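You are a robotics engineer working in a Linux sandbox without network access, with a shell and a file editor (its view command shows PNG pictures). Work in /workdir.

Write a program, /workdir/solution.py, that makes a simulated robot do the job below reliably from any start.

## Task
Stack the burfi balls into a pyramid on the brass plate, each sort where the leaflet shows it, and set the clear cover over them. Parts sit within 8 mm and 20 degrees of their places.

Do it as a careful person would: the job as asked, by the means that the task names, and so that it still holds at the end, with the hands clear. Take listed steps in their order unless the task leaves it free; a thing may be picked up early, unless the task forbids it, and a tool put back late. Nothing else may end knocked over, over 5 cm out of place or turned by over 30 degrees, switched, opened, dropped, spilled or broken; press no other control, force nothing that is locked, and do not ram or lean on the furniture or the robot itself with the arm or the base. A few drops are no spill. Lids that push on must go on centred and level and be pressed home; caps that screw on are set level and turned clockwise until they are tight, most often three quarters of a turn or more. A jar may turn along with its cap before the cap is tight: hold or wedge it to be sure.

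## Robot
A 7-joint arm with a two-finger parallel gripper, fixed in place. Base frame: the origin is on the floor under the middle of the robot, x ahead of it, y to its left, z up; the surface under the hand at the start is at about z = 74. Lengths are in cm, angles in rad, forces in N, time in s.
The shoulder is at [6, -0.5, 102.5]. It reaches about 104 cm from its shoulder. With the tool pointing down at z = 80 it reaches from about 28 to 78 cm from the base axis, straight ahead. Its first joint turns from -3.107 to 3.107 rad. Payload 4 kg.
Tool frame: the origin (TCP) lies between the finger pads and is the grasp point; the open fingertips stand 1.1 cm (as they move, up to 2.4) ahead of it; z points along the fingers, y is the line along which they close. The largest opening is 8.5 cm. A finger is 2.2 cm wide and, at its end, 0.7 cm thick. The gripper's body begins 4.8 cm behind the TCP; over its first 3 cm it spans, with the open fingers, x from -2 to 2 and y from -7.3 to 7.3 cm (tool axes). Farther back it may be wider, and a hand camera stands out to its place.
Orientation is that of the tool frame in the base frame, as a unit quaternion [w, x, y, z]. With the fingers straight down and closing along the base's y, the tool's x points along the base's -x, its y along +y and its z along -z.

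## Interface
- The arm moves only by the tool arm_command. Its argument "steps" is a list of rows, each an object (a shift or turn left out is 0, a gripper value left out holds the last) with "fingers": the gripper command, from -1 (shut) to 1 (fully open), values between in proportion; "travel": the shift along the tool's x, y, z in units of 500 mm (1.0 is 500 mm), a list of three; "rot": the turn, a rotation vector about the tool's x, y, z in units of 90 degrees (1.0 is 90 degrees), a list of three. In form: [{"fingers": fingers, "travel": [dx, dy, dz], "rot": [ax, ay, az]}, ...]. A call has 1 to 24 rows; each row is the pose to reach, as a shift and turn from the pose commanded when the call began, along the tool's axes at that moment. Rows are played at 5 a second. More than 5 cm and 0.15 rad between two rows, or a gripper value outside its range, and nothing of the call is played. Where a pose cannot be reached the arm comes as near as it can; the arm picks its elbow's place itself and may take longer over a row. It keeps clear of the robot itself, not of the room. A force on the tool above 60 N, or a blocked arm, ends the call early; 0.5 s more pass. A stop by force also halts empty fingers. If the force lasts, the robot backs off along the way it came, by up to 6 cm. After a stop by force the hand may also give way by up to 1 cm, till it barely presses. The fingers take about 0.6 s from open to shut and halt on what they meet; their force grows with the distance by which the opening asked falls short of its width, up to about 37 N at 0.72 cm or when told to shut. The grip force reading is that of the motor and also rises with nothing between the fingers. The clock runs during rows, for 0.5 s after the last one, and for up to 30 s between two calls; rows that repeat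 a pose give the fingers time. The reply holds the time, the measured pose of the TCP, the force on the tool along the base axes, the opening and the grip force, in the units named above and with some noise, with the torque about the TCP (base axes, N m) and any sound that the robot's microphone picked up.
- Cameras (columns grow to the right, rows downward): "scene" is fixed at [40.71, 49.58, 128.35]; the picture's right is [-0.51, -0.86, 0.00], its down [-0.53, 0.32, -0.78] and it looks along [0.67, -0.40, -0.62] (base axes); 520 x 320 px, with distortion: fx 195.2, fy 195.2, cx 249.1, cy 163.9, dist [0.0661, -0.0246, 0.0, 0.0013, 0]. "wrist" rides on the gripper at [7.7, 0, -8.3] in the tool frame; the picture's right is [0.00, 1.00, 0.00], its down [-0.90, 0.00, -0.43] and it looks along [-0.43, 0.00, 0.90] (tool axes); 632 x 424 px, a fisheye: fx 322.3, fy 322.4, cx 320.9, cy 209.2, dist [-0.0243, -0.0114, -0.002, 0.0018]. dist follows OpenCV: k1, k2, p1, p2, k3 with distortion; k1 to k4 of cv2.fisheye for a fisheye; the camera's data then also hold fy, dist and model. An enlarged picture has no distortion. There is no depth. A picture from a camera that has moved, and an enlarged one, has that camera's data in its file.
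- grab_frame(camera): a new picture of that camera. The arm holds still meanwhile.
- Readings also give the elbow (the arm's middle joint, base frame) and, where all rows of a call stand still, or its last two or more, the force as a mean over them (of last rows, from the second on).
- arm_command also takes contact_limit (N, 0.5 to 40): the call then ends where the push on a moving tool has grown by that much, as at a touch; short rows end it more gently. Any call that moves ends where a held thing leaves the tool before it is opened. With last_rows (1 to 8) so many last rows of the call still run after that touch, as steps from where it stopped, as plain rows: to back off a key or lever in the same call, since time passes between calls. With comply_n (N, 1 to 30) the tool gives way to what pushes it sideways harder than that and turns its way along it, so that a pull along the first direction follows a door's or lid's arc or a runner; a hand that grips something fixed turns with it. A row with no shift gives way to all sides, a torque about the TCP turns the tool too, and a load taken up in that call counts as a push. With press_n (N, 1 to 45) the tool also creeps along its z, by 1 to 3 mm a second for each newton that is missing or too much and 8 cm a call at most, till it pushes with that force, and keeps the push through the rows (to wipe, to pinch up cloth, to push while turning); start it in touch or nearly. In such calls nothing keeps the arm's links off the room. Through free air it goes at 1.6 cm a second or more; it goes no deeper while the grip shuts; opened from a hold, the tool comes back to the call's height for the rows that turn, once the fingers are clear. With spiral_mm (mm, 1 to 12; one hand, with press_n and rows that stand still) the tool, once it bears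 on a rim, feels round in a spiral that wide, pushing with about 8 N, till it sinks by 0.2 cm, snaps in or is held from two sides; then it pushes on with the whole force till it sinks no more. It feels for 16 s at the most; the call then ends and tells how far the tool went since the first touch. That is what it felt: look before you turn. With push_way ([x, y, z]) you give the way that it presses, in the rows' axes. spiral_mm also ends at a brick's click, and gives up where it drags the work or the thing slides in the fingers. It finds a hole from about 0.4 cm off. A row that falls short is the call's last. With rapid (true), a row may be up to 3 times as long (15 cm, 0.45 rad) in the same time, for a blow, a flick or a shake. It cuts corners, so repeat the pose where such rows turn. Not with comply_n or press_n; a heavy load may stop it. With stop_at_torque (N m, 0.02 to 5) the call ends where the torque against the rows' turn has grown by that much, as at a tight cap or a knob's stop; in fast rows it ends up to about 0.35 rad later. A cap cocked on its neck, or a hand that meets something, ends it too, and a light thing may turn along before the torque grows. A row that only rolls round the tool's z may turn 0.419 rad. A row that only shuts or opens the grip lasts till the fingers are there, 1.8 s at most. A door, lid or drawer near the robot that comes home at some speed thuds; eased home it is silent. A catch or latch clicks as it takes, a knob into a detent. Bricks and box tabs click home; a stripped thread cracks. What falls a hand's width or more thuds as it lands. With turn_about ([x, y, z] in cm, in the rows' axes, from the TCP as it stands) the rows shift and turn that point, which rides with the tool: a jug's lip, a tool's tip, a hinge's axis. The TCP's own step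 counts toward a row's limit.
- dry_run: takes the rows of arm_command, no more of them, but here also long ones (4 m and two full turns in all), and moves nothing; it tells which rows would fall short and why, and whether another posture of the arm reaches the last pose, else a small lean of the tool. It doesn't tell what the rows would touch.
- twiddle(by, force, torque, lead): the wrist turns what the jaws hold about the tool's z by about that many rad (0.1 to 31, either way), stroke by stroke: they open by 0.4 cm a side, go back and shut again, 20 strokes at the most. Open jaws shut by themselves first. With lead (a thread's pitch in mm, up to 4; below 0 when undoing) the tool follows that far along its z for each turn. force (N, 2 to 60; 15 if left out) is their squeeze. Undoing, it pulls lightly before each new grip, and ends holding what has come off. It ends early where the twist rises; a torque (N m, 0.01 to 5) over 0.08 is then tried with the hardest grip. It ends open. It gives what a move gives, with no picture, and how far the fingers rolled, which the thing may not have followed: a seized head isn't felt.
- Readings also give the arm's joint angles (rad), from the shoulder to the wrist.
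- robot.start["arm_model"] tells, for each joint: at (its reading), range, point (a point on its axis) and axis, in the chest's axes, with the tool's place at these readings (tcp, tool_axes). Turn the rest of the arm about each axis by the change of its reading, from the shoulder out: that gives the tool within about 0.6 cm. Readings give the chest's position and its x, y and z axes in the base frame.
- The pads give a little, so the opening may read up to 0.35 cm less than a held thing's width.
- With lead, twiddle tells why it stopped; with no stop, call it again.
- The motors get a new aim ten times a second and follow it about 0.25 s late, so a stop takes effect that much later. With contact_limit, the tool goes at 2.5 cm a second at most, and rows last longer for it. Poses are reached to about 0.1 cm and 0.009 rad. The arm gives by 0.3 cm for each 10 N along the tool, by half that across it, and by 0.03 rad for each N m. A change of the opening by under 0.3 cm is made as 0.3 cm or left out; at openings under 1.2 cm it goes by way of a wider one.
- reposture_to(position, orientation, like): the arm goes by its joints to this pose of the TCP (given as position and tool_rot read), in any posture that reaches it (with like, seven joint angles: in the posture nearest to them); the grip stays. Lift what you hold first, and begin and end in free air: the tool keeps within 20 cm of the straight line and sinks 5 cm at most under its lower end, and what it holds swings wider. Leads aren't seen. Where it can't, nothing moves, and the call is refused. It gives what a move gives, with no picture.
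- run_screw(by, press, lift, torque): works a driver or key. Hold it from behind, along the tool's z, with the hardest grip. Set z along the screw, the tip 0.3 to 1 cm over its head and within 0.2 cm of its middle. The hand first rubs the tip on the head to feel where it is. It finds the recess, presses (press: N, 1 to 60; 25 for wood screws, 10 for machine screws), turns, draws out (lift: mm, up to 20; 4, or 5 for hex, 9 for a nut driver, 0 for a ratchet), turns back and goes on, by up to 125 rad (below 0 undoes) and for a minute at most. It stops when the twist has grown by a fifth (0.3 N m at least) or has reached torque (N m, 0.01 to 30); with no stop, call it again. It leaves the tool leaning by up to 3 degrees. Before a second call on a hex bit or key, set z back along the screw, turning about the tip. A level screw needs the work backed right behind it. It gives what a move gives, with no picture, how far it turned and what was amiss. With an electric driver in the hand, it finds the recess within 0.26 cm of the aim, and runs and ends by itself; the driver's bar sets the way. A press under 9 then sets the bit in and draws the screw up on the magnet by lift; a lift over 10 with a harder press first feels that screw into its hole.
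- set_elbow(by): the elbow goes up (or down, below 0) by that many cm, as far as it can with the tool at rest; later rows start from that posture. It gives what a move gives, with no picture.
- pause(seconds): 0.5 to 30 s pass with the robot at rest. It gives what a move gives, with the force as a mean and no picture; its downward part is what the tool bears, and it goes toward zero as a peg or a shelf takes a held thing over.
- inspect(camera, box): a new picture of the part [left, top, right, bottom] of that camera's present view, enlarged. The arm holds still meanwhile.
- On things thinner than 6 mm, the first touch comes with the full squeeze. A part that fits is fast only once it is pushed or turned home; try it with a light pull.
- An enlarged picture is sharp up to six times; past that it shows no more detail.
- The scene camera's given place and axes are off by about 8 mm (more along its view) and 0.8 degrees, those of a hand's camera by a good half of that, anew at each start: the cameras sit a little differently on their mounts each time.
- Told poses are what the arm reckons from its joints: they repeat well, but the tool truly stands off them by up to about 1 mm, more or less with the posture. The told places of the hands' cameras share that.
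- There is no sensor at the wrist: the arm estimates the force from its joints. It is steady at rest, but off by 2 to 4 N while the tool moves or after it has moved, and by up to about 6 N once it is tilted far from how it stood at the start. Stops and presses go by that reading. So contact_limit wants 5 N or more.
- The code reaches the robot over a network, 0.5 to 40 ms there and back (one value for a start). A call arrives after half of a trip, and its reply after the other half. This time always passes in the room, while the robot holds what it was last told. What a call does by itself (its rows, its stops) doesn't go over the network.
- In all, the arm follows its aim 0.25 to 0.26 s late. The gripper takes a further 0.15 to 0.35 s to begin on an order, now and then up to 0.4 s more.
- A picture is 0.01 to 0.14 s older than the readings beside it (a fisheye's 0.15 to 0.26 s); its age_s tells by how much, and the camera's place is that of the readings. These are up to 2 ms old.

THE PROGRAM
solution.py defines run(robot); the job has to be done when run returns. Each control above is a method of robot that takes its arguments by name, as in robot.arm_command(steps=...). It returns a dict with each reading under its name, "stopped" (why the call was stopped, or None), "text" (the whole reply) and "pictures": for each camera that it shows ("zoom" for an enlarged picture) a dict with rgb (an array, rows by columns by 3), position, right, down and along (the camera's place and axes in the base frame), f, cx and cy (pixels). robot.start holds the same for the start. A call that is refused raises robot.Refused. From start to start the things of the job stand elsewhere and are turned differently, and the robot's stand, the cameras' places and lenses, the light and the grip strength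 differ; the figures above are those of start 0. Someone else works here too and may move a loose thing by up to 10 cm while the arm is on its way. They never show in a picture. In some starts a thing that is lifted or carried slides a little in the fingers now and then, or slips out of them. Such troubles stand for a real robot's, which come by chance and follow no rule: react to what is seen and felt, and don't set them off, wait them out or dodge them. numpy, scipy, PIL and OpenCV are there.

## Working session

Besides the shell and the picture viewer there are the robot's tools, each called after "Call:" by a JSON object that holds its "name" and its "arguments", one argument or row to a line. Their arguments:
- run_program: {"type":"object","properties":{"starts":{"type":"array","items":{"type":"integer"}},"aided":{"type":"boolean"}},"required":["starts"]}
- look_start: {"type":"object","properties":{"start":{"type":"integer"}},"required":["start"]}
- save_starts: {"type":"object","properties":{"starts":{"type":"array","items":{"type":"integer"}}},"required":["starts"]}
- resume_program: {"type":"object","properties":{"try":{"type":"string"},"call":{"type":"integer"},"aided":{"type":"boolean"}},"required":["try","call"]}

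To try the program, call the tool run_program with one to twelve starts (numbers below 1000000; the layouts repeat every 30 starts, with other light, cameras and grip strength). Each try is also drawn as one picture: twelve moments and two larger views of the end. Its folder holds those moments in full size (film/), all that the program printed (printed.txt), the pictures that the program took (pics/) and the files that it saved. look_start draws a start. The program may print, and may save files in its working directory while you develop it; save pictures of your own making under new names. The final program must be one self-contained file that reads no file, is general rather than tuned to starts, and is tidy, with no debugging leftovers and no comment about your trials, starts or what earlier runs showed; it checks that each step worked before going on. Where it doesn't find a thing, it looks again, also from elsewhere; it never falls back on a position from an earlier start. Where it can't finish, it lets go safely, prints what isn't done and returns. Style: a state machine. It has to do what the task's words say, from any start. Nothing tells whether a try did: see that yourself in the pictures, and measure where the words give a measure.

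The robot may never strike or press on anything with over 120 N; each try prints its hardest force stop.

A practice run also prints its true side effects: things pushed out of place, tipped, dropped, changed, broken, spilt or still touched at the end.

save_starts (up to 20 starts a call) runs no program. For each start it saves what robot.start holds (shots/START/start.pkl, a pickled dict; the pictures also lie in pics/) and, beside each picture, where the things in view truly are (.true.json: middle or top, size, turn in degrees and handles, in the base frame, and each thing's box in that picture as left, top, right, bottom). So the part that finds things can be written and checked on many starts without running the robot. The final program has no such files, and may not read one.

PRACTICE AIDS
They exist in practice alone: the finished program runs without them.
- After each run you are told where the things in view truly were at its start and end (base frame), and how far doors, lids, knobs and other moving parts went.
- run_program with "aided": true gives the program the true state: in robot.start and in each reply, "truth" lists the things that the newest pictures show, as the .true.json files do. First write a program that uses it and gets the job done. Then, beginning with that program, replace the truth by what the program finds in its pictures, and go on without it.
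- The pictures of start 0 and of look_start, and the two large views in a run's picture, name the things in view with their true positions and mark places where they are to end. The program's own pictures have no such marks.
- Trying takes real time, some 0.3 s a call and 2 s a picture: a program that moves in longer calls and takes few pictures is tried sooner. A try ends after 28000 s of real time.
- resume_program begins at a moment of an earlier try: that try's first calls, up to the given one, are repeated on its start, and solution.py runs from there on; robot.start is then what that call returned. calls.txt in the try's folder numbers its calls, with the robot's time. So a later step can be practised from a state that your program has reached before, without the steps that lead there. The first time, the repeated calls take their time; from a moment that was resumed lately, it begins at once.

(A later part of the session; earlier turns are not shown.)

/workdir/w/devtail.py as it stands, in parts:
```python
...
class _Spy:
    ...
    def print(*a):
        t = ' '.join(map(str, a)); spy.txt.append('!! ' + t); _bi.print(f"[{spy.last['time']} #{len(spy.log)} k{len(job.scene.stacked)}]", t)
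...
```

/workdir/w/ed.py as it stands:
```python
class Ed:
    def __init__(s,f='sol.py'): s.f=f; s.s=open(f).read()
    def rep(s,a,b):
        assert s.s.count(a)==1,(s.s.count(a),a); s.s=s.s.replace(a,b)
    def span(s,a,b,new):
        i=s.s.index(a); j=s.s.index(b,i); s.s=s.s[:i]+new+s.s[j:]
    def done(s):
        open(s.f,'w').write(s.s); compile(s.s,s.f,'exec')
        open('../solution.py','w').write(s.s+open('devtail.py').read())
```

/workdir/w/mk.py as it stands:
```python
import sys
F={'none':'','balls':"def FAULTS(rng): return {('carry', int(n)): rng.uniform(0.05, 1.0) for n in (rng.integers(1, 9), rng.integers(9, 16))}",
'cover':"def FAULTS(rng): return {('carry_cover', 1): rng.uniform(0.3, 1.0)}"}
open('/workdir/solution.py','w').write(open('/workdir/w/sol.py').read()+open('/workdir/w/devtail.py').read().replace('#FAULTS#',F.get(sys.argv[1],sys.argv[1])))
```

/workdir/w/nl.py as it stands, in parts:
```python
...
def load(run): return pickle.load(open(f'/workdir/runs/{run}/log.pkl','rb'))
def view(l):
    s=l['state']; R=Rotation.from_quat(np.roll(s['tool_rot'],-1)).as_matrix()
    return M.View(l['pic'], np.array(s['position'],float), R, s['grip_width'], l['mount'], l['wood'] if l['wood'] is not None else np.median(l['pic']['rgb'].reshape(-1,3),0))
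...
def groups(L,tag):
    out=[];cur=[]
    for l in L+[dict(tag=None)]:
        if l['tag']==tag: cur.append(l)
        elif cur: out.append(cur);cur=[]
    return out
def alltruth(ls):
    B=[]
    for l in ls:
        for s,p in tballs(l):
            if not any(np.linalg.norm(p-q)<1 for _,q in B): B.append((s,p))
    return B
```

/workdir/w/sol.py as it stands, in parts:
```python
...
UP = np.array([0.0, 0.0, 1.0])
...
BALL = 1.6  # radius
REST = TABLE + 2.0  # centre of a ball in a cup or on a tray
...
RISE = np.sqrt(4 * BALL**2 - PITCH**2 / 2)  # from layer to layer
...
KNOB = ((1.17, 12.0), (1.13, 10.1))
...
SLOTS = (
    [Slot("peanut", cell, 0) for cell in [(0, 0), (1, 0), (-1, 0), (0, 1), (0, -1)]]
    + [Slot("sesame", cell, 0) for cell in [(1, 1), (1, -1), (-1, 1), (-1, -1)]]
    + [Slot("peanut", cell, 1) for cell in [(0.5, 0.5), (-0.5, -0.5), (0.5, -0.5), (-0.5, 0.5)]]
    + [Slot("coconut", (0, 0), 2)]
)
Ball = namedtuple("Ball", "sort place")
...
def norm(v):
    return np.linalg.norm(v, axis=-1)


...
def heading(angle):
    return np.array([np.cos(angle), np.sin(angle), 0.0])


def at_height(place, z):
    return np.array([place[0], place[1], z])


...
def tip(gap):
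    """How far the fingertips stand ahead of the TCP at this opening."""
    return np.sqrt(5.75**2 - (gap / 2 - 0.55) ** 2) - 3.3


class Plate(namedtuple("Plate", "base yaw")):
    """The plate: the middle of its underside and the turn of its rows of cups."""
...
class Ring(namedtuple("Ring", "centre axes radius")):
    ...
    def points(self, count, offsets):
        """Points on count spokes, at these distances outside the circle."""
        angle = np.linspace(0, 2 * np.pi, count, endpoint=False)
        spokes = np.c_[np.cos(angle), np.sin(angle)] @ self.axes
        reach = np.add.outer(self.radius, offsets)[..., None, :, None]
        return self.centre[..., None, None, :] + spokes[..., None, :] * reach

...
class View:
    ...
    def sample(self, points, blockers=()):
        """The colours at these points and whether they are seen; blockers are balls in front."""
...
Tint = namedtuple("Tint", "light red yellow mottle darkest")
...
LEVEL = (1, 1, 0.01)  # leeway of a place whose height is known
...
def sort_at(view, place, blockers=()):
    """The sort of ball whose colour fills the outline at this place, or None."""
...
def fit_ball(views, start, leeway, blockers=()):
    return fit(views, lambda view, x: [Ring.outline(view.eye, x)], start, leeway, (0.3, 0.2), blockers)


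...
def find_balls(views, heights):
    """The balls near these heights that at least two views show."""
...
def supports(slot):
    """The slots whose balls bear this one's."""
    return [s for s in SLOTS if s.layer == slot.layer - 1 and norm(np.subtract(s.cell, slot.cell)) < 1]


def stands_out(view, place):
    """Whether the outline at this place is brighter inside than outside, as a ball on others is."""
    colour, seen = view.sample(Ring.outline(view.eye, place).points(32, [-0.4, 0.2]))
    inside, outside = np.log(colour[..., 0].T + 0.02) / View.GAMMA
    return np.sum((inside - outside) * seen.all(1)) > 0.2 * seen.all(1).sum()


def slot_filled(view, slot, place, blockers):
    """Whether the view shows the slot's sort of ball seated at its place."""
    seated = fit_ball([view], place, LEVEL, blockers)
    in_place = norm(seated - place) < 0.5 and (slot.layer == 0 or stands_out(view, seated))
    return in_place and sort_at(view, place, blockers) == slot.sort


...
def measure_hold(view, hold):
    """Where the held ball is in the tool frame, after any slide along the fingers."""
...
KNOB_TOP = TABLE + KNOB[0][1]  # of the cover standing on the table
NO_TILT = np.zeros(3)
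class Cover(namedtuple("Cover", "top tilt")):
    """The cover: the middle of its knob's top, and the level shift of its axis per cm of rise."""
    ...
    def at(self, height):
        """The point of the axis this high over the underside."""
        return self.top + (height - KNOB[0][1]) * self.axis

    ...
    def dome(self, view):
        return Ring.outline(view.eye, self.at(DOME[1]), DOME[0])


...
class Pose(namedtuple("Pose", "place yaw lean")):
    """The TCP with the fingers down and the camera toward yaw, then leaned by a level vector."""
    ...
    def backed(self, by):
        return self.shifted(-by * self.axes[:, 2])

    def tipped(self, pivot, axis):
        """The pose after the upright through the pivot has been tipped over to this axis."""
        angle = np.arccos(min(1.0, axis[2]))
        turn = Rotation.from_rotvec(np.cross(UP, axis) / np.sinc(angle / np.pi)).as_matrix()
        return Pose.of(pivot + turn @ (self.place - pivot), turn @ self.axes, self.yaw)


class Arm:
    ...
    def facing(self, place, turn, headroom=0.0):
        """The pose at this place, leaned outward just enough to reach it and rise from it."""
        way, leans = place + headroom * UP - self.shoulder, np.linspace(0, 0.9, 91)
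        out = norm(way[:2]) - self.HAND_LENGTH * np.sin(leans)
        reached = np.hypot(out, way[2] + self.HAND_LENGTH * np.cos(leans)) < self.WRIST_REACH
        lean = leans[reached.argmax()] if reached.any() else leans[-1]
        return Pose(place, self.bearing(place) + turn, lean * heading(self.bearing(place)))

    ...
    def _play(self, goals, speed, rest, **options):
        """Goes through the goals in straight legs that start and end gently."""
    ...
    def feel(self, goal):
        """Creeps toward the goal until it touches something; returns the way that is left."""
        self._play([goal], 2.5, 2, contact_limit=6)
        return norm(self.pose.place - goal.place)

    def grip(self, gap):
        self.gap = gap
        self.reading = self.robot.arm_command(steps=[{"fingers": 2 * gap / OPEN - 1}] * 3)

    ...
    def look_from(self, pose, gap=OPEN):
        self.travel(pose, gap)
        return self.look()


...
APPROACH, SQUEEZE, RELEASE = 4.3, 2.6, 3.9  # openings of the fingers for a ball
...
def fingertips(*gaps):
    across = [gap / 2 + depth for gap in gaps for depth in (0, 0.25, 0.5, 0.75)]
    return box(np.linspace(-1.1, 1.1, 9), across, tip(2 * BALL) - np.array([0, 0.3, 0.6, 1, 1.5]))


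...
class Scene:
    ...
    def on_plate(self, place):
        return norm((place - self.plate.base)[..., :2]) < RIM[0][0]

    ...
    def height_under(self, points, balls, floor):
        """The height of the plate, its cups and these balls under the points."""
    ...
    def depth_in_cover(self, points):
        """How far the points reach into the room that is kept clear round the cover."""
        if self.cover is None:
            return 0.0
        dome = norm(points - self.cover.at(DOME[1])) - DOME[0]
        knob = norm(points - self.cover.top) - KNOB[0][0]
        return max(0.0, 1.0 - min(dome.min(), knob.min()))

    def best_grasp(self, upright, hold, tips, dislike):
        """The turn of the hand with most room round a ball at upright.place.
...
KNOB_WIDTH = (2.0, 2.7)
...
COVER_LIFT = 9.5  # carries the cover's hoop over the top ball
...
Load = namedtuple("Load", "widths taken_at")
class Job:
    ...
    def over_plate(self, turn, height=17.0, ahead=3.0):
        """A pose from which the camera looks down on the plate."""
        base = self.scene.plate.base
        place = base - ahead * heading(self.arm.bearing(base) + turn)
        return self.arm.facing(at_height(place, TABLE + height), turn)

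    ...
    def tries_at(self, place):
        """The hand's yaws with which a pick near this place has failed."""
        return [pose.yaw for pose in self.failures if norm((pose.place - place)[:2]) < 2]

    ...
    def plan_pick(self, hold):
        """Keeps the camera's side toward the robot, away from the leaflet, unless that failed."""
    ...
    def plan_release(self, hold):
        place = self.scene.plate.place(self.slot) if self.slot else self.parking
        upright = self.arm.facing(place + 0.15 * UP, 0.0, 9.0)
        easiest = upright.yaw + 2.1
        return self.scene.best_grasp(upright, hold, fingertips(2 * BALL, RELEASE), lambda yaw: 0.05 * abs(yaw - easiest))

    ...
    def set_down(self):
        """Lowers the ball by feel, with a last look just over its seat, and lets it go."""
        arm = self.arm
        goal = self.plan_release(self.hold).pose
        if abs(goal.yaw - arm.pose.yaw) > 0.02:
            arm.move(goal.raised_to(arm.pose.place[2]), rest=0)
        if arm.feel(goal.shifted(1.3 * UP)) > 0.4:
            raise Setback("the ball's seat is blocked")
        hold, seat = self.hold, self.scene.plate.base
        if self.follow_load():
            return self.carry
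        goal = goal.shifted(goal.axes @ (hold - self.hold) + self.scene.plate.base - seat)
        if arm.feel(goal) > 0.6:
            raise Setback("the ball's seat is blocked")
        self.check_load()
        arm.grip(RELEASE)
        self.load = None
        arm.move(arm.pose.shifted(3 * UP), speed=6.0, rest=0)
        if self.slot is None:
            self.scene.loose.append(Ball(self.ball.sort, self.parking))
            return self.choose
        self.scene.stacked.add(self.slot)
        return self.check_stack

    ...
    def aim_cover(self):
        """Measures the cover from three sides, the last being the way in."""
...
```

```bash
cd /workdir/w; cp sol.py sol_v2.py; cat > e30.py <<'E'
from ed import Ed
e=Ed()
e.span('def slot_filled(','def measure_hold(','''def seated_sort(view, slot, place, blockers):
    """The sort of ball that the view shows seated at the slot's place, or None."""
    seated = fit_ball([view], place, LEVEL, blockers)
    in_place = norm(seated - place) < 0.5 and (slot.layer == 0 or stands_out(view, seated))
    return sort_at(view, place, blockers) if in_place else None


def read_stack(views, plate, stacked):
    """The sort of ball in each filled slot, of those that the stacked balls could bear."""
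    filled = {}
    for slot in reversed(SLOTS):
        if any(slot in supports(upper) for upper in filled):
            filled[slot] = slot.sort
        elif stacked.issuperset(supports(slot)):
            place = plate.place(slot)
            blockers = [plate.place(upper) for upper in filled if upper.layer > slot.layer]
            witnesses = [view for view in views if view.sample(place, blockers)[1]]
            votes = [seated_sort(view, slot, place, blockers) for view in witnesses]
            votes = votes or [slot.sort if slot in stacked else None]
            sort = max([slot.sort, *filter(None, votes)], key=votes.count)
            if 2 * votes.count(sort) >= len(votes):
                filled[slot] = sort
    return filled


def rightly(filled):
    """The slots that hold the sort which the leaflet shows."""
    return {slot for slot, sort in filled.items() if sort == slot.sort}


''')
e.span('''        scene.stacked = read_stack(views''','''        return self.choose

    # Stacking''','''        filled = read_stack(views, scene.plate, scene.stacked)
        scene.stacked = rightly(filled)
        seats = {slot: scene.plate.place(slot) for slot in filled}
        scene.loose += [Ball(filled[slot], seats[slot]) for slot in filled.keys() - scene.stacked]
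        for ball in find_balls(views, [REST, REST + RISE]):
            seated = any(norm(ball.place - seat) < 2.5 for seat in seats.values())
            if scene.on_plate(ball.place) and not seated:
                scene.loose.append(ball)
''')
e.rep('''        if read_stack([view], scene.plate, scene.stacked) != scene.stacked:''','''        if rightly(read_stack([view], scene.plate, scene.stacked)) != scene.stacked:''')
e.rep('''        if abs(place[2] - REST) < (0.7 if self.scene.on_plate(place) else 0.2):
''','''        below, above = (1.5, 0.5) if self.scene.on_plate(place) else (0.2, 0.2)
        if REST - below < place[2] < REST + above:
''')
e.span('    def feel(self, goal):','    def grip(self, gap):','''    def feel(self, goal):
        """Creeps toward the goal until it touches something; returns the way that is left.

        The force reading is noisy, so it takes two stops at one place to make a touch.
        """
        left = np.inf
        while True:
            self._play([goal], 2.5, 2, contact_limit=6)
            before, left = left, norm(self.pose.place - goal.place)
            if left < 0.3 or before - left < 0.2:
                return left

''')
e.span('    def slant(self):','    def aim_cover(self):','''    def needed_slant(self):
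        """How far the hand has to lean from the cover's axis to reach wherever it may take it."""
        spots = [spot for spot in (self.scene.plate.base, self.cover_spot) if spot is not None]
        slants = [0.0]
        for cover in [self.scene.cover] + [Cover(at_height(spot, KNOB_TOP), NO_TILT) for spot in spots]:
            pose = self.arm.facing(cover.at(KNOB[0][1] - 0.7), 0.0, COVER_LIFT - 2)
            slants.append(norm(pose.lean) + cover.tilt @ heading(pose.yaw))
        return max(slants)

    def knob_grasp(self):
        """The pose that takes the knob high up, with the lower fingertip corner off the dome."""
        cover, slant = self.scene.cover, self.needed_slant()
        bearing = self.arm.bearing(cover.top)
        pose = Pose(cover.top - 0.7 * UP, bearing, slant * heading(bearing))
        depth = (1.2 - 1.1 * np.sin(slant)) / np.cos(slant)
        return pose.backed(tip(KNOB_WIDTH[1]) - depth).tipped(cover.top, cover.axis)

''')
e.rep('''        self.load = Load(KNOB_WIDTH, arm.pose)
''','''        self.load, self.slant = Load(KNOB_WIDTH, arm.pose), self.needed_slant()
''')
e.rep('self.slant() * heading(bearing))','self.slant * heading(bearing))')
e.rep('''        self.ball = self.slot = self.parking = self.hold = self.grasp = self.load = self.cover_spot = None
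''','''        self.ball = self.slot = self.parking = self.cover_spot = None
        self.grasp = self.hold = self.load = self.slant = None
''')
e.done()
E
python e30.py; cat > d21.py <<'E'
from nl import *
import glob, sys
n=bad=0
for run in sorted(glob.glob('../runs/01[1-5]_*/log.pkl'))[int(sys.argv[1])::2]:
    run=run.split('/')[-2]; L=load(run)
    G=[g[-3:] for g in groups(L,'review') if len(g)>2]+[g[-1:] for g in groups(L,'check_stack')]
    for g in G:
        plate=M.Plate(*g[-1]['plate']); T=alltruth(g); vs=[view(l) for l in g]
        st={M.SLOTS[i] for i in g[-1]['stacked']}
        f=M.read_stack(vs,plate,st); n+=1
        tr={s:t for s in M.SLOTS for t,q in T if M.norm(q-plate.place(s))<.8}
        d=[(M.SLOTS.index(s),f.get(s),tr.get(s)) for s in M.SLOTS if f.get(s)!=tr.get(s) and not any(s in M.supports(u) for u in tr)]
        if d: bad+=1; print(run,g[0]['tag'],g[0]['t'],'k',len(st),d,flush=True)
print(n,bad)
E
(python d21.py 0 > o0.txt 2>&1 & python d21.py 1 > o1.txt 2>&1; wait); cat o0.txt o1.txt
```

```text
399 0
399 0
```

```bash
cd /workdir/w; awk 'length>105 {print NR": "length": "$0}' sol.py; which black ruff flake8 pyflakes 2>/dev/null
```

```text
250: 116:     return Tint(light, np.median(red) - light, light - np.median(blue), np.std(red - green), np.percentile(red, 10))
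787: 106:             lift = max(0.0, 0.1 + np.max(self.height_under(points, balls, place[2] - 0.9) - points[:, 2]))
928: 109:             self.parking = max(self.vacated, key=lambda spot: min(norm(b.place - spot) for b in scene.loose))
943: 107:             return 0.1 * abs(yaw - np.pi) + 0.3 * sum(np.exp(-(((yaw - old) / 0.5) ** 2)) for old in tried)
945: 107:         return self.scene.best_grasp(self.arm.facing(place, 0.0, 9.0), hold, fingertips(APPROACH), dislike)
951: 121:         return self.scene.best_grasp(upright, hold, fingertips(2 * BALL, RELEASE), lambda yaw: 0.05 * abs(yaw - easiest))
957: 118:         self.hold = min(holds, key=lambda h: 2 * self.plan_pick(h).cost + self.plan_release(h).cost + 0.6 * abs(h[0]))
1004: 106:         balls = [ball.place for ball in scene.loose] + [scene.plate.place(slot) for slot in scene.stacked]
1051: 106:         view = self.arm.look_from(self.over_plate(self.arm.pose.yaw - self.arm.bearing(scene.plate.base)))
1158: 106:         views = [self.arm.look_from(self.over_plate(turn - spin, 24.0, -5.0)) for turn in (1.0, 1.9, 2.8)]
```

```bash
cd /workdir/w; cat > e31.py <<'E'
from ed import Ed
e=Ed()
e.rep('''    light = np.median(green)
    return Tint(light, np.median(red) - light, light - np.median(blue), np.std(red - green), np.percentile(red, 10))
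''','''    light, mottle, darkest = np.median(green), np.std(red - green), np.percentile(red, 10)
    return Tint(light, np.median(red) - light, light - np.median(blue), mottle, darkest)
''')
e.rep('''            lift = max(0.0, 0.1 + np.max(self.height_under(points, balls, place[2] - 0.9) - points[:, 2]))
''','''            ground = self.height_under(points, balls, place[2] - 0.9)
            lift = max(0.0, 0.1 + np.max(ground - points[:, 2]))
''')
e.rep('''            self.parking = max(self.vacated, key=lambda spot: min(norm(b.place - spot) for b in scene.loose))
''','''            taken = np.array([ball.place for ball in scene.loose])
            self.parking = max(self.vacated, key=lambda spot: norm(taken - spot).min())
''')
e.rep('''        place = self.ball.place
        tried = self.tries_at(place)

        def dislike(yaw):
            return 0.1 * abs(yaw - np.pi) + 0.3 * sum(np.exp(-(((yaw - old) / 0.5) ** 2)) for old in tried)

        return self.scene.best_grasp(self.arm.facing(place, 0.0, 9.0), hold, fingertips(APPROACH), dislike)
''','''        upright = self.arm.facing(self.ball.place, 0.0, 9.0)
        tried = np.array(self.tries_at(self.ball.place))

        def dislike(yaw):
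            return 0.1 * abs(yaw - np.pi) + 0.3 * np.exp(-(((yaw - tried) / 0.5) ** 2)).sum()

        return self.scene.best_grasp(upright, hold, fingertips(APPROACH), dislike)
''')
e.rep('''        easiest = upright.yaw + 2.1
        return self.scene.best_grasp(upright, hold, fingertips(2 * BALL, RELEASE), lambda yaw: 0.05 * abs(yaw - easiest))
''','''
        def dislike(yaw):
            return 0.05 * abs(yaw - upright.yaw - 2.1)

        return self.scene.best_grasp(upright, hold, fingertips(2 * BALL, RELEASE), dislike)

    def hold_cost(self, hold):
        """How cramped it is to take and set down the ball with this place in the fingers."""
        return 2 * self.plan_pick(hold).cost + self.plan_release(hold).cost + 0.6 * abs(hold[0])
''')
e.rep('''        self.hold = min(holds, key=lambda h: 2 * self.plan_pick(h).cost + self.plan_release(h).cost + 0.6 * abs(h[0]))
''','''        self.hold = min(holds, key=self.hold_cost)
''')
e.rep('''    def balls_round(self, place):
        places = [ball.place for ball in self.loose] + [self.plate.place(slot) for slot in self.stacked]
        return [other for other in places if 1.5 < norm(other - place) < 7]
''','''    def ball_places(self):
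        return [ball.place for ball in self.loose] + [self.plate.place(slot) for slot in self.stacked]

    def balls_round(self, place):
        return [other for other in self.ball_places() if 1.5 < norm(other - place) < 7]
''')
e.rep('''        scene = self.scene
        balls = [ball.place for ball in scene.loose] + [scene.plate.place(slot) for slot in scene.stacked]
        height = max([REST] + [place[2] for place in balls]) + 2 * BALL + tip(2 * BALL) + 1.0
''','''        highest = max([REST] + [place[2] for place in self.scene.ball_places()])
        height = highest + 2 * BALL + tip(2 * BALL) + 1.0
''')
e.rep('clear = scene.depth_in_cover((way','clear = self.scene.depth_in_cover((way')
e.rep('''        view = self.arm.look_from(self.over_plate(self.arm.pose.yaw - self.arm.bearing(scene.plate.base)))
''','''        turn = self.arm.pose.yaw - self.arm.bearing(scene.plate.base)
        view = self.arm.look_from(self.over_plate(turn))
''')
e.rep('''        scene, spin = self.scene, 0.3 * (self.setbacks % 3)
        views = [self.arm.look_from(self.over_plate(turn - spin, 24.0, -5.0)) for turn in (1.0, 1.9, 2.8)]
''','''        scene, turns = self.scene, np.array([1.0, 1.9, 2.8]) - 0.3 * (self.setbacks % 3)
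        views = [self.arm.look_from(self.over_plate(turn, 24.0, -5.0)) for turn in turns]
''')
e.done()
E
python e31.py; awk 'length>105 {print NR": "length": "$0}' sol.py; python mk.py "def FAULTS(rng): return {('choose', int(rng.integers(2, 13))): 'wrong', ('check_cover', 1): 'crown', ('carry', int(rng.integers(1, 16))): rng.uniform(.5, 1)}"; python -c "import ast;ast.parse(open('/workdir/solution.py').read())"
```

```text
(no output)
```

Call:
{"name": "run_program", "arguments": {
  "starts": [92,94,96,97,98,99,100,101,102,103],
  "aided": true
}}

```text
start 92: the program ran to its end; ended at 913 s after 552 calls; force stops 0; side effects: none; picture: runs/016_start92/film.png
truly, at the start (base frame, cm): brass plate middle [57.9, -7.6, 74.8], turned -88.0 degrees; peanut burfi ball middle [57.7, 26.3, 76.0], turned 92.0 degrees; peanut burfi ball middle [63.3, 26.3, 76.0], turned 45.0 degrees; peanut burfi ball middle [69.2, 25.8, 76.0], turned -76.0 degrees; peanut burfi ball middle [57.3, 20.2, 76.0], turned -9.0 degrees; peanut burfi ball middle [63.5, 20.1, 76.0], turned -130.0 degrees; sesame burfi ball middle [56.8, -23.8, 76.0], turned -86.0 degrees; sesame burfi ball middle [59.0, -29.0, 76.0], turned 88.0 degrees; sesame burfi ball middle [65.6, -29.2, 76.0], turned 24.0 degrees; sesame burfi ball middle [68.6, -24.3, 76.0], turned -39.0 degrees; peanut burfi ball middle [69.1, 19.6, 76.0], turned 84.0 degrees; peanut burfi ball middle [56.6, 14.4, 76.0], turned 107.0 degrees; peanut burfi ball middle [63.1, 14.3, 76.0], turned -70.0 degrees; peanut burfi ball middle [69.0, 13.7, 76.0], turned -11.0 degrees; coconut burfi ball middle [62.7, -24.0, 76.0], turned -165.0 degrees; clear cover middle [60.4, -50.1, 80.1], turned 87.0 degrees
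truly, at the end (base frame, cm): brass plate middle [57.9, -7.6, 74.8], turned -88.0 degrees; peanut burfi ball middle [56.1, -9.5, 77.9], turned 5.0 degrees; peanut burfi ball middle [59.7, -9.3, 77.9], turned 2.0 degrees; peanut burfi ball middle [56.0, -5.9, 77.9], turned -117.0 degrees; peanut burfi ball middle [57.7, -4.0, 76.0], turned -76.0 degrees; peanut burfi ball middle [58.0, -11.2, 76.0], turned 122.0 degrees; sesame burfi ball middle [61.3, -3.9, 76.0], turned -178.0 degrees; sesame burfi ball middle [54.2, -4.1, 76.0], turned 90.0 degrees; sesame burfi ball middle [54.4, -11.3, 76.0], turned -104.0 degrees; peanut burfi ball middle [59.6, -5.8, 78.0], turned -3.0 degrees; peanut burfi ball middle [61.5, -7.5, 76.0], turned -96.0 degrees; peanut burfi ball middle [54.3, -7.7, 76.0], turned -34.0 degrees; coconut burfi ball middle [57.8, -7.6, 79.9], turned 143.0 degrees; clear cover middle [57.8, -7.6, 80.5], turned 122.0 degrees; steel tray middle [62.5, -26.4, 74.6], turned -93.0 degrees; steel tray middle [63.2, 20.1, 74.6], turned -93.0 degrees
[187.8 #47 k3] INJECT wrong choose 4
[215.9 #53 k4] check_stack: the stack doesn't look as it should
[363.8 #91 k4] carry: FAULT at [59.89, 0.24, 82.61]
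[753.6 #180 k14] INJECT crown check_cover 1
[912.5 #218 k14] Done: the pyramid is covered.

start 94: the program ran to its end; ended at 916 s after 551 calls; force stops 0; side effects: none; picture: runs/016_start94/film.png
truly, at the start (base frame, cm): brass plate middle [59.1, -1.5, 74.8], turned -100.0 degrees; peanut burfi ball middle [53.8, 31.0, 76.0], turned 91.0 degrees; peanut burfi ball middle [59.4, 30.9, 76.0], turned 44.0 degrees; peanut burfi ball middle [65.4, 30.4, 76.0], turned -77.0 degrees; peanut burfi ball middle [53.3, 24.9, 76.0], turned -10.0 degrees; peanut burfi ball middle [59.5, 24.8, 76.0], turned -131.0 degrees; sesame burfi ball middle [50.2, -19.5, 76.0], turned -100.0 degrees; sesame burfi ball middle [51.1, -25.1, 76.0], turned 75.0 degrees; sesame burfi ball middle [57.5, -26.8, 76.0], turned 11.0 degrees; sesame burfi ball middle [61.6, -22.8, 76.0], turned -53.0 degrees; peanut burfi ball middle [65.1, 24.2, 76.0], turned 83.0 degrees; peanut burfi ball middle [52.5, 19.2, 76.0], turned 106.0 degrees; peanut burfi ball middle [59.0, 18.9, 76.0], turned -71.0 degrees; peanut burfi ball middle [65.0, 18.3, 76.0], turned -12.0 degrees; coconut burfi ball middle [55.9, -21.1, 76.0], turned -179.0 degrees; clear cover middle [59.6, -46.7, 80.1], turned -174.0 degrees
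truly, at the end (base frame, cm): brass plate middle [64.3, 2.6, 74.8], turned -100.0 degrees; peanut burfi ball middle [62.9, 4.7, 78.0], turned 37.0 degrees; peanut burfi ball middle [65.8, 0.4, 77.9], turned -11.0 degrees; peanut burfi ball middle [62.2, 1.1, 77.9], turned -176.0 degrees; peanut burfi ball middle [66.4, 4.0, 78.0], turned -113.0 degrees; peanut burfi ball middle [63.7, -1.0, 76.0], turned 158.0 degrees; sesame burfi ball middle [61.4, 6.7, 76.0], turned -124.0 degrees; sesame burfi ball middle [60.1, -0.4, 76.0], turned -25.0 degrees; sesame burfi ball middle [68.5, 5.4, 76.0], turned -166.0 degrees; sesame burfi ball middle [67.2, -1.6, 76.0], turned -72.0 degrees; peanut burfi ball middle [65.0, 6.1, 76.0], turned 8.0 degrees; peanut burfi ball middle [60.8, 3.2, 76.0], turned 71.0 degrees; peanut burfi ball middle [67.9, 1.9, 76.0], turned -52.0 degrees; coconut burfi ball middle [64.3, 2.5, 79.9], turned 126.0 degrees; clear cover middle [64.4, 2.6, 80.5], turned -130.0 degrees; leaflet middle [85.3, -1.5, 87.3], turned -91.0 degrees
[116.5 #32 k0] carry: FAULT at [59.02, 1.44, 82.69]
[252.0 #68 k2] INJECT wrong choose 4
[280.4 #74 k3] check_stack: the stack doesn't look as it should
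[759.7 #180 k14] INJECT crown check_cover 1
[916.4 #218 k14] Done: the pyramid is covered.

start 96: the program ran to its end; ended at 910 s after 550 calls; force stops 0; side effects: none; picture: runs/016_start96/film.png
truly, at the start (base frame, cm): brass plate middle [60.0, -1.9, 74.8], turned 171.0 degrees; peanut burfi ball middle [56.8, 29.1, 76.0], turned 97.0 degrees; peanut burfi ball middle [62.3, 29.6, 76.0], turned 49.0 degrees; peanut burfi ball middle [68.3, 29.7, 76.0], turned -71.0 degrees; peanut burfi ball middle [56.8, 23.0, 76.0], turned -4.0 degrees; peanut burfi ball middle [63.0, 23.5, 76.0], turned -125.0 degrees; sesame burfi ball middle [58.6, -20.2, 76.0], turned -84.0 degrees; sesame burfi ball middle [61.1, -25.3, 76.0], turned 91.0 degrees; sesame burfi ball middle [67.7, -25.2, 76.0], turned 27.0 degrees; sesame burfi ball middle [70.5, -20.2, 76.0], turned -37.0 degrees; peanut burfi ball middle [68.7, 23.4, 76.0], turned 89.0 degrees; peanut burfi ball middle [56.6, 17.2, 76.0], turned 111.0 degrees; peanut burfi ball middle [63.1, 17.6, 76.0], turned -65.0 degrees; peanut burfi ball middle [69.1, 17.5, 76.0], turned -7.0 degrees; coconut burfi ball middle [64.6, -20.2, 76.0], turned -163.0 degrees; clear cover middle [73.2, -44.3, 80.1], turned 120.0 degrees
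truly, at the end (base frame, cm): brass plate middle [60.1, -2.0, 74.8], turned 171.0 degrees; peanut burfi ball middle [57.9, -3.4, 78.0], turned -4.0 degrees; peanut burfi ball middle [61.5, -4.1, 77.9], turned -10.0 degrees; peanut burfi ball middle [58.6, 0.0, 78.0], turned -142.0 degrees; peanut burfi ball middle [60.6, 1.6, 76.0], turned -78.0 degrees; peanut burfi ball middle [59.4, -5.5, 76.0], turned 166.0 degrees; sesame burfi ball middle [64.2, 1.0, 76.0], turned 172.0 degrees; sesame burfi ball middle [63.0, -6.1, 76.0], turned 18.0 degrees; sesame burfi ball middle [55.9, -4.9, 76.0], turned -79.0 degrees; sesame burfi ball middle [57.1, 2.2, 76.0], turned -59.0 degrees; peanut burfi ball middle [62.1, -0.5, 77.9], turned -14.0 degrees; peanut burfi ball middle [63.6, -2.6, 76.0], turned -101.0 degrees; peanut burfi ball middle [56.5, -1.4, 76.0], turned -42.0 degrees; coconut burfi ball middle [60.1, -2.0, 79.9], turned 134.0 degrees; clear cover middle [60.0, -2.0, 80.5], turned 150.0 degrees; steel tray middle [62.7, 23.5, 74.6], turned -89.0 degrees
[157.8 #41 k2] INJECT wrong choose 3
[184.9 #47 k3] check_stack: the stack doesn't look as it should
[580.0 #139 k12] carry: FAULT at [60.15, 5.44, 84.32]
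[748.8 #180 k14] INJECT crown check_cover 1
[909.8 #218 k14] Done: the pyramid is covered.

start 97: the program ran to its end; ended at 892 s after 538 calls; force stops 0; side effects: none; picture: runs/016_start97/film.png
truly, at the start (base frame, cm): brass plate middle [66.3, 13.5, 74.8], turned -77.0 degrees; peanut burfi ball middle [52.8, 46.0, 76.0], turned 90.0 degrees; peanut burfi ball middle [58.4, 45.8, 76.0], turned 43.0 degrees; peanut burfi ball middle [64.4, 45.2, 76.0], turned -78.0 degrees; peanut burfi ball middle [52.2, 39.9, 76.0], turned -11.0 degrees; peanut burfi ball middle [58.4, 39.7, 76.0], turned -132.0 degrees; sesame burfi ball middle [59.1, -4.4, 76.0], turned -83.0 degrees; sesame burfi ball middle [61.6, -9.5, 76.0], turned 92.0 degrees; sesame burfi ball middle [68.2, -9.2, 76.0], turned 28.0 degrees; sesame burfi ball middle [71.0, -4.2, 76.0], turned -36.0 degrees; peanut burfi ball middle [64.0, 38.9, 76.0], turned 82.0 degrees; peanut burfi ball middle [51.3, 34.2, 76.0], turned 105.0 degrees; peanut burfi ball middle [57.8, 33.8, 76.0], turned -72.0 degrees; peanut burfi ball middle [63.7, 33.0, 76.0], turned -13.0 degrees; coconut burfi ball middle [65.0, -4.2, 76.0], turned -162.0 degrees; clear cover middle [65.8, -28.7, 80.1], turned 51.0 degrees
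truly, at the end (base frame, cm): brass plate middle [66.3, 13.6, 74.8], turned -77.0 degrees; peanut burfi ball middle [68.5, 12.1, 78.0], turned 56.0 degrees; peanut burfi ball middle [64.9, 11.4, 77.9], turned -38.0 degrees; peanut burfi ball middle [64.1, 14.9, 78.0], turned -164.0 degrees; peanut burfi ball middle [67.7, 15.7, 77.9], turned -126.0 degrees; peanut burfi ball middle [67.1, 10.0, 76.0], turned 175.0 degrees; sesame burfi ball middle [70.6, 10.8, 76.0], turned -95.0 degrees; sesame burfi ball middle [63.6, 9.2, 76.0], turned -7.0 degrees; sesame burfi ball middle [62.0, 16.3, 76.0], turned 17.0 degrees; sesame burfi ball middle [69.0, 17.8, 76.0], turned -139.0 degrees; peanut burfi ball middle [62.8, 12.8, 76.0], turned 66.0 degrees; peanut burfi ball middle [65.5, 17.1, 76.0], turned 54.0 degrees; peanut burfi ball middle [69.8, 14.3, 76.0], turned -90.0 degrees; coconut burfi ball middle [66.3, 13.5, 79.9], turned 144.0 degrees; clear cover middle [66.2, 13.5, 80.5], turned 90.0 degrees; leaflet middle [91.0, 13.0, 87.3], turned -92.0 degrees
[238.2 #59 k5] INJECT wrong choose 6
[267.7 #65 k6] check_stack: the stack doesn't look as it should
[533.8 #127 k10] carry: FAULT at [65.0, 11.32, 84.48]
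[733.9 #174 k14] INJECT crown check_cover 1
[892.1 #212 k14] Done: the pyramid is covered.

start 98: the program ran to its end; ended at 915 s after 553 calls; force stops 0; side effects: none; picture: runs/016_start98/film.png
truly, at the start (base frame, cm): brass plate middle [59.9, 14.5, 74.8], turned 0.0 degrees; peanut burfi ball middle [53.8, 46.8, 76.0], turned 85.0 degrees; peanut burfi ball middle [59.3, 46.0, 76.0], turned 37.0 degrees; peanut burfi ball middle [65.1, 44.8, 76.0], turned -83.0 degrees; peanut burfi ball middle [52.5, 40.8, 76.0], turned -17.0 degrees; peanut burfi ball middle [58.6, 39.9, 76.0], turned -138.0 degrees; sesame burfi ball middle [50.3, -8.2, 76.0], turned -72.0 degrees; sesame burfi ball middle [53.7, -12.8, 76.0], turned 102.0 degrees; sesame burfi ball middle [60.2, -11.3, 76.0], turned 38.0 degrees; sesame burfi ball middle [61.9, -5.9, 76.0], turned -25.0 degrees; peanut burfi ball middle [64.1, 38.6, 76.0], turned 76.0 degrees; peanut burfi ball middle [51.0, 35.2, 76.0], turned 99.0 degrees; peanut burfi ball middle [57.5, 34.2, 76.0], turned -78.0 degrees; peanut burfi ball middle [63.3, 32.8, 76.0], turned -19.0 degrees; coconut burfi ball middle [56.1, -7.0, 76.0], turned -151.0 degrees; clear cover middle [57.5, -31.0, 80.1], turned -69.0 degrees
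truly, at the end (base frame, cm): brass plate middle [59.9, 14.5, 74.8], turned 0.0 degrees; peanut burfi ball middle [58.1, 16.3, 77.9], turned 37.0 degrees; peanut burfi ball middle [61.7, 12.7, 77.9], turned -3.0 degrees; peanut burfi ball middle [58.1, 12.7, 77.9], turned -105.0 degrees; peanut burfi ball middle [61.7, 16.4, 77.9], turned -13.0 degrees; peanut burfi ball middle [59.9, 10.9, 76.0], turned 167.0 degrees; sesame burfi ball middle [56.3, 18.1, 76.0], turned -92.0 degrees; sesame burfi ball middle [56.3, 10.9, 76.0], turned -1.0 degrees; sesame burfi ball middle [63.5, 18.2, 76.0], turned -95.0 degrees; sesame burfi ball middle [63.5, 10.9, 76.0], turned -51.0 degrees; peanut burfi ball middle [59.9, 18.2, 76.0], turned -70.0 degrees; peanut burfi ball middle [56.3, 14.5, 76.0], turned 74.0 degrees; coconut burfi ball middle [60.0, 14.5, 79.8], turned -128.0 degrees; clear cover middle [59.8, 14.7, 80.5], turned -23.0 degrees; steel tray middle [58.4, 40.1, 74.6], turned -100.0 degrees; steel tray middle [56.4, -9.4, 74.6], turned -79.0 degrees
[200.8 #50 k3] carry: FAULT at [60.07, 18.9, 82.68]
[313.8 #80 k4] INJECT wrong choose 6
[340.6 #86 k5] check_stack: the stack doesn't look as it should
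[758.6 #180 k14] INJECT crown check_cover 1
[915.4 #218 k14] Done: the pyramid is covered.

start 99: the program ran to its end; ended at 852 s after 531 calls; force stops 0; side effects: none; picture: runs/016_start99/film.png
truly, at the start (base frame, cm): brass plate middle [52.1, 12.6, 74.8], turned -86.0 degrees; peanut burfi ball middle [42.7, 41.6, 76.0], turned 94.0 degrees; peanut burfi ball middle [48.3, 41.8, 76.0], turned 46.0 degrees; peanut burfi ball middle [54.2, 41.5, 76.0], turned -74.0 degrees; peanut burfi ball middle [42.4, 35.5, 76.0], turned -7.0 degrees; peanut burfi ball middle [48.6, 35.7, 76.0], turned -129.0 degrees; sesame burfi ball middle [51.3, -5.3, 76.0], turned -82.0 degrees; sesame burfi ball middle [53.9, -10.3, 76.0], turned 93.0 degrees; sesame burfi ball middle [60.5, -9.9, 76.0], turned 29.0 degrees; sesame burfi ball middle [63.2, -4.9, 76.0], turned -35.0 degrees; peanut burfi ball middle [54.3, 35.3, 76.0], turned 86.0 degrees; peanut burfi ball middle [41.9, 29.7, 76.0], turned 108.0 degrees; peanut burfi ball middle [48.4, 29.8, 76.0], turned -69.0 degrees; peanut burfi ball middle [54.4, 29.4, 76.0], turned -10.0 degrees; coconut burfi ball middle [57.3, -5.0, 76.0], turned -161.0 degrees; clear cover middle [77.7, -28.1, 80.1], turned -58.0 degrees
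truly, at the end (base frame, cm): brass plate middle [52.1, 12.6, 74.8], turned -86.0 degrees; peanut burfi ball middle [50.2, 14.3, 78.0], turned 50.0 degrees; peanut burfi ball middle [54.0, 10.9, 78.0], turned 2.0 degrees; peanut burfi ball middle [50.4, 10.7, 77.9], turned -160.0 degrees; peanut burfi ball middle [53.8, 14.5, 77.9], turned 59.0 degrees; peanut burfi ball middle [52.3, 9.0, 76.0], turned 169.0 degrees; sesame burfi ball middle [55.4, 16.4, 76.0], turned 168.0 degrees; sesame burfi ball middle [48.2, 15.9, 76.0], turned 77.0 degrees; sesame burfi ball middle [48.7, 8.7, 76.0], turned -84.0 degrees; sesame burfi ball middle [55.9, 9.2, 76.0], turned -53.0 degrees; peanut burfi ball middle [51.8, 16.2, 76.0], turned 30.0 degrees; peanut burfi ball middle [48.5, 12.4, 76.0], turned 83.0 degrees; peanut burfi ball middle [55.7, 12.8, 76.0], turned -95.0 degrees; coconut burfi ball middle [52.1, 12.6, 79.8], turned 113.0 degrees; clear cover middle [52.1, 12.8, 80.5], turned -22.0 degrees; steel tray middle [48.3, 35.7, 74.6], turned -92.0 degrees
[233.7 #59 k5] INJECT wrong choose 6
[262.4 #65 k6] check_stack: the stack doesn't look as it should
[498.0 #121 k9] carry: FAULT at [52.58, 16.81, 83.01]
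[749.5 #180 k14] INJECT crown check_cover 1
[776.9 #187 k14] park_cover: stopped in row 11: the held thing left the tool; the commanded pose is now the measured one
[851.9 #211 k14] Done: the pyramid is covered.

start 100: the program ran to its end; ended at 893 s after 534 calls; force stops 0; side effects: none; picture: runs/016_start100/film.png
truly, at the start (base frame, cm): brass plate middle [56.3, 7.9, 74.8], turned 4.0 degrees; peanut burfi ball middle [45.5, 41.5, 76.0], turned 66.0 degrees; peanut burfi ball middle [50.5, 39.0, 76.0], turned 18.0 degrees; peanut burfi ball middle [55.7, 36.0, 76.0], turned -102.0 degrees; peanut burfi ball middle [42.4, 36.2, 76.0], turned -35.0 degrees; peanut burfi ball middle [48.0, 33.4, 76.0], turned -156.0 degrees; sesame burfi ball middle [52.7, -8.8, 76.0], turned -83.0 degrees; sesame burfi ball middle [55.2, -13.9, 76.0], turned 91.0 degrees; sesame burfi ball middle [61.8, -13.8, 76.0], turned 27.0 degrees; sesame burfi ball middle [64.6, -8.8, 76.0], turned -36.0 degrees; peanut burfi ball middle [52.8, 30.4, 76.0], turned 58.0 degrees; peanut burfi ball middle [39.2, 31.3, 76.0], turned 80.0 degrees; peanut burfi ball middle [45.0, 28.3, 76.0], turned -96.0 degrees; peanut burfi ball middle [50.1, 25.2, 76.0], turned -38.0 degrees; coconut burfi ball middle [58.7, -8.7, 76.0], turned -162.0 degrees; clear cover middle [42.6, -36.2, 80.1], turned 124.0 degrees
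truly, at the end (base frame, cm): brass plate middle [56.3, 7.9, 74.8], turned 4.0 degrees; peanut burfi ball middle [54.4, 9.5, 78.0], turned 26.0 degrees; peanut burfi ball middle [58.3, 6.1, 77.9], turned -29.0 degrees; peanut burfi ball middle [56.6, 4.3, 76.0], turned -162.0 degrees; peanut burfi ball middle [54.6, 6.0, 77.9], turned -122.0 degrees; peanut burfi ball middle [56.1, 11.5, 76.0], turned 141.0 degrees; sesame burfi ball middle [59.7, 11.7, 76.0], turned 169.0 degrees; sesame burfi ball middle [52.5, 11.2, 76.0], turned 82.0 degrees; sesame burfi ball middle [53.0, 4.0, 76.0], turned -75.0 degrees; sesame burfi ball middle [60.2, 4.5, 76.0], turned -59.0 degrees; peanut burfi ball middle [59.9, 8.1, 76.0], turned 34.0 degrees; peanut burfi ball middle [58.0, 9.8, 77.9], turned -11.0 degrees; peanut burfi ball middle [52.7, 7.6, 76.0], turned -121.0 degrees; coconut burfi ball middle [56.4, 7.8, 79.8], turned 94.0 degrees; clear cover middle [56.2, 7.8, 80.5], turned 178.0 degrees; steel tray middle [58.5, -11.2, 74.6], turned -90.0 degrees
[290.3 #68 k6] carry: FAULT at [60.39, 4.24, 82.73]
[456.9 #110 k10] INJECT wrong choose 11
[482.1 #116 k11] check_stack: the stack doesn't look as it should
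[734.3 #174 k14] INJECT crown check_cover 1
[893.3 #212 k14] Done: the pyramid is covered.

start 101: the program ran to its end; ended at 894 s after 536 calls; force stops 0; side effects: none; picture: runs/016_start101/film.png
truly, at the start (base frame, cm): brass plate middle [71.2, 7.7, 74.8], turned -93.0 degrees; peanut burfi ball middle [55.7, 36.5, 76.0], turned 107.0 degrees; peanut burfi ball middle [61.1, 37.9, 76.0], turned 59.0 degrees; peanut burfi ball middle [67.0, 39.0, 76.0], turned -61.0 degrees; peanut burfi ball middle [56.8, 30.5, 76.0], turned 6.0 degrees; peanut burfi ball middle [62.8, 32.1, 76.0], turned -115.0 degrees; sesame burfi ball middle [57.1, -9.3, 76.0], turned -81.0 degrees; sesame burfi ball middle [59.8, -14.3, 76.0], turned 93.0 degrees; sesame burfi ball middle [66.4, -13.9, 76.0], turned 29.0 degrees; sesame burfi ball middle [69.0, -8.8, 76.0], turned -34.0 degrees; peanut burfi ball middle [68.4, 32.9, 76.0], turned 99.0 degrees; peanut burfi ball middle [57.6, 24.7, 76.0], turned 121.0 degrees; peanut burfi ball middle [63.9, 26.3, 76.0], turned -56.0 degrees; peanut burfi ball middle [69.8, 27.2, 76.0], turned 3.0 degrees; coconut burfi ball middle [63.1, -9.0, 76.0], turned -160.0 degrees; clear cover middle [86.6, -24.5, 80.1], turned 159.0 degrees
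truly, at the end (base frame, cm): brass plate middle [71.2, 7.7, 74.8], turned -93.0 degrees; peanut burfi ball middle [69.4, 9.6, 77.9], turned 54.0 degrees; peanut burfi ball middle [72.9, 5.8, 78.0], turned 26.0 degrees; peanut burfi ball middle [69.3, 5.9, 77.9], turned -156.0 degrees; peanut burfi ball middle [73.1, 9.4, 78.0], turned -79.0 degrees; peanut burfi ball middle [71.0, 4.1, 76.0], turned -180.0 degrees; sesame burfi ball middle [67.8, 11.5, 76.0], turned -101.0 degrees; sesame burfi ball middle [67.4, 4.3, 76.0], turned -14.0 degrees; sesame burfi ball middle [74.6, 3.9, 76.0], turned -50.0 degrees; sesame burfi ball middle [74.9, 11.1, 76.0], turned -149.0 degrees; peanut burfi ball middle [67.5, 7.9, 76.0], turned 68.0 degrees; peanut burfi ball middle [74.8, 7.5, 76.0], turned 94.0 degrees; peanut burfi ball middle [71.4, 11.3, 76.0], turned 13.0 degrees; coconut burfi ball middle [71.1, 7.7, 79.9], turned 130.0 degrees; clear cover middle [71.3, 7.6, 80.5], turned -177.0 degrees; steel tray middle [63.0, -11.5, 74.6], turned -88.0 degrees
[125.5 #32 k0] carry: FAULT at [71.15, 7.53, 82.56]
[259.2 #68 k3] INJECT wrong choose 4
[286.4 #74 k4] check_stack: the stack doesn't look as it should
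[732.5 #174 k14] INJECT crown check_cover 1
[894.3 #212 k14] Done: the pyramid is covered.

start 102: the program ran to its end; ended at 882 s after 535 calls; force stops 0; side effects: none; picture: runs/016_start102/film.png
truly, at the start (base frame, cm): brass plate middle [63.0, 2.8, 74.8], turned -85.0 degrees; peanut burfi ball middle [50.3, 35.0, 76.0], turned 115.0 degrees; peanut burfi ball middle [55.5, 37.1, 76.0], turned 67.0 degrees; peanut burfi ball middle [61.2, 39.0, 76.0], turned -53.0 degrees; peanut burfi ball middle [52.3, 29.2, 76.0], turned 13.0 degrees; peanut burfi ball middle [58.0, 31.5, 76.0], turned -108.0 degrees; sesame burfi ball middle [50.9, -14.6, 76.0], turned -89.0 degrees; sesame burfi ball middle [52.9, -19.9, 76.0], turned 86.0 degrees; sesame burfi ball middle [59.5, -20.4, 76.0], turned 21.0 degrees; sesame burfi ball middle [62.7, -15.7, 76.0], turned -42.0 degrees; peanut burfi ball middle [63.4, 33.1, 76.0], turned 107.0 degrees; peanut burfi ball middle [53.8, 23.6, 76.0], turned 129.0 degrees; peanut burfi ball middle [59.9, 25.9, 76.0], turned -48.0 degrees; peanut burfi ball middle [65.6, 27.7, 76.0], turned 11.0 degrees; coconut burfi ball middle [56.9, -15.0, 76.0], turned -168.0 degrees; clear cover middle [53.8, -37.1, 80.1], turned -17.0 degrees
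truly, at the end (base frame, cm): brass plate middle [63.0, 2.8, 74.8], turned -85.0 degrees; peanut burfi ball middle [61.4, 0.8, 77.9], turned 27.0 degrees; peanut burfi ball middle [64.9, 1.1, 78.0], turned 27.0 degrees; peanut burfi ball middle [61.1, 4.4, 78.0], turned -90.0 degrees; peanut burfi ball middle [62.7, 6.4, 76.0], turned -42.0 degrees; peanut burfi ball middle [63.3, -0.8, 76.0], turned -168.0 degrees; sesame burfi ball middle [66.9, -0.5, 76.0], turned -94.0 degrees; sesame burfi ball middle [59.7, -1.1, 76.0], turned -6.0 degrees; sesame burfi ball middle [59.1, 6.1, 76.0], turned 26.0 degrees; sesame burfi ball middle [66.3, 6.6, 76.0], turned -141.0 degrees; peanut burfi ball middle [64.6, 4.7, 78.0], turned 24.0 degrees; peanut burfi ball middle [66.6, 3.1, 76.0], turned -70.0 degrees; peanut burfi ball middle [59.4, 2.5, 76.0], turned -6.0 degrees; coconut burfi ball middle [63.0, 2.7, 79.9], turned 137.0 degrees; clear cover middle [63.0, 2.8, 80.5], turned 29.0 degrees; steel tray middle [56.4, -17.5, 74.6], turned -96.0 degrees
[208.5 #53 k4] INJECT wrong choose 5
[234.5 #59 k5] check_stack: the stack doesn't look as it should
[438.6 #109 k7] carry: FAULT at [58.78, 6.32, 82.65]
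[725.9 #174 k14] INJECT crown check_cover 1
[882.0 #212 k14] Done: the pyramid is covered.

start 103: the program ran to its end; ended at 898 s after 538 calls; force stops 0; side effects: none; picture: runs/016_start103/film.png
truly, at the start (base frame, cm): brass plate middle [46.2, 7.7, 74.8], turned -98.0 degrees; peanut burfi ball middle [55.3, 41.6, 76.0], turned 98.0 degrees; peanut burfi ball middle [60.8, 42.2, 76.0], turned 50.0 degrees; peanut burfi ball middle [66.8, 42.3, 76.0], turned -70.0 degrees; peanut burfi ball middle [55.5, 35.5, 76.0], turned -3.0 degrees; peanut burfi ball middle [61.6, 36.1, 76.0], turned -124.0 degrees; sesame burfi ball middle [57.3, -10.9, 76.0], turned -99.0 degrees; sesame burfi ball middle [58.4, -16.5, 76.0], turned 76.0 degrees; sesame burfi ball middle [64.8, -18.1, 76.0], turned 11.0 degrees; sesame burfi ball middle [68.8, -14.1, 76.0], turned -52.0 degrees; peanut burfi ball middle [67.3, 36.1, 76.0], turned 90.0 degrees; peanut burfi ball middle [55.3, 29.7, 76.0], turned 112.0 degrees; peanut burfi ball middle [61.8, 30.2, 76.0], turned -65.0 degrees; peanut burfi ball middle [67.8, 30.2, 76.0], turned -6.0 degrees; coconut burfi ball middle [63.1, -12.4, 76.0], turned -178.0 degrees; clear cover middle [52.0, -37.5, 80.1], turned 142.0 degrees
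truly, at the end (base frame, cm): brass plate middle [46.2, 7.7, 74.8], turned -98.0 degrees; peanut burfi ball middle [48.2, 9.2, 77.9], turned 89.0 degrees; peanut burfi ball middle [47.8, 5.6, 78.0], turned -5.0 degrees; peanut burfi ball middle [44.7, 9.7, 78.0], turned -141.0 degrees; peanut burfi ball middle [42.6, 8.2, 76.0], turned -39.0 degrees; peanut burfi ball middle [45.7, 4.1, 76.0], turned 164.0 degrees; sesame burfi ball middle [50.3, 10.7, 76.0], turned 143.0 degrees; sesame burfi ball middle [49.3, 3.6, 76.0], turned -7.0 degrees; sesame burfi ball middle [42.1, 4.6, 76.0], turned -99.0 degrees; sesame burfi ball middle [43.2, 11.7, 76.0], turned -77.0 degrees; peanut burfi ball middle [44.1, 6.2, 77.9], turned 79.0 degrees; peanut burfi ball middle [46.2, 7.7, 76.0], turned 61.0 degrees; peanut burfi ball middle [46.7, 11.2, 76.0], turned -76.0 degrees; coconut burfi ball middle [46.3, 7.6, 79.9], turned -156.0 degrees; clear cover middle [46.1, 7.6, 80.5], turned -168.0 degrees; steel tray middle [62.3, -14.8, 74.6], turned -106.0 degrees
[131.6 #35 k1] INJECT wrong choose 2
[157.9 #41 k2] check_stack: the stack doesn't look as it should
[279.1 #73 k1] carry: FAULT at [49.83, 7.26, 82.87]
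[738.8 #174 k14] INJECT crown check_cover 1
[897.5 #212 k14] Done: the pyramid is covered.
```

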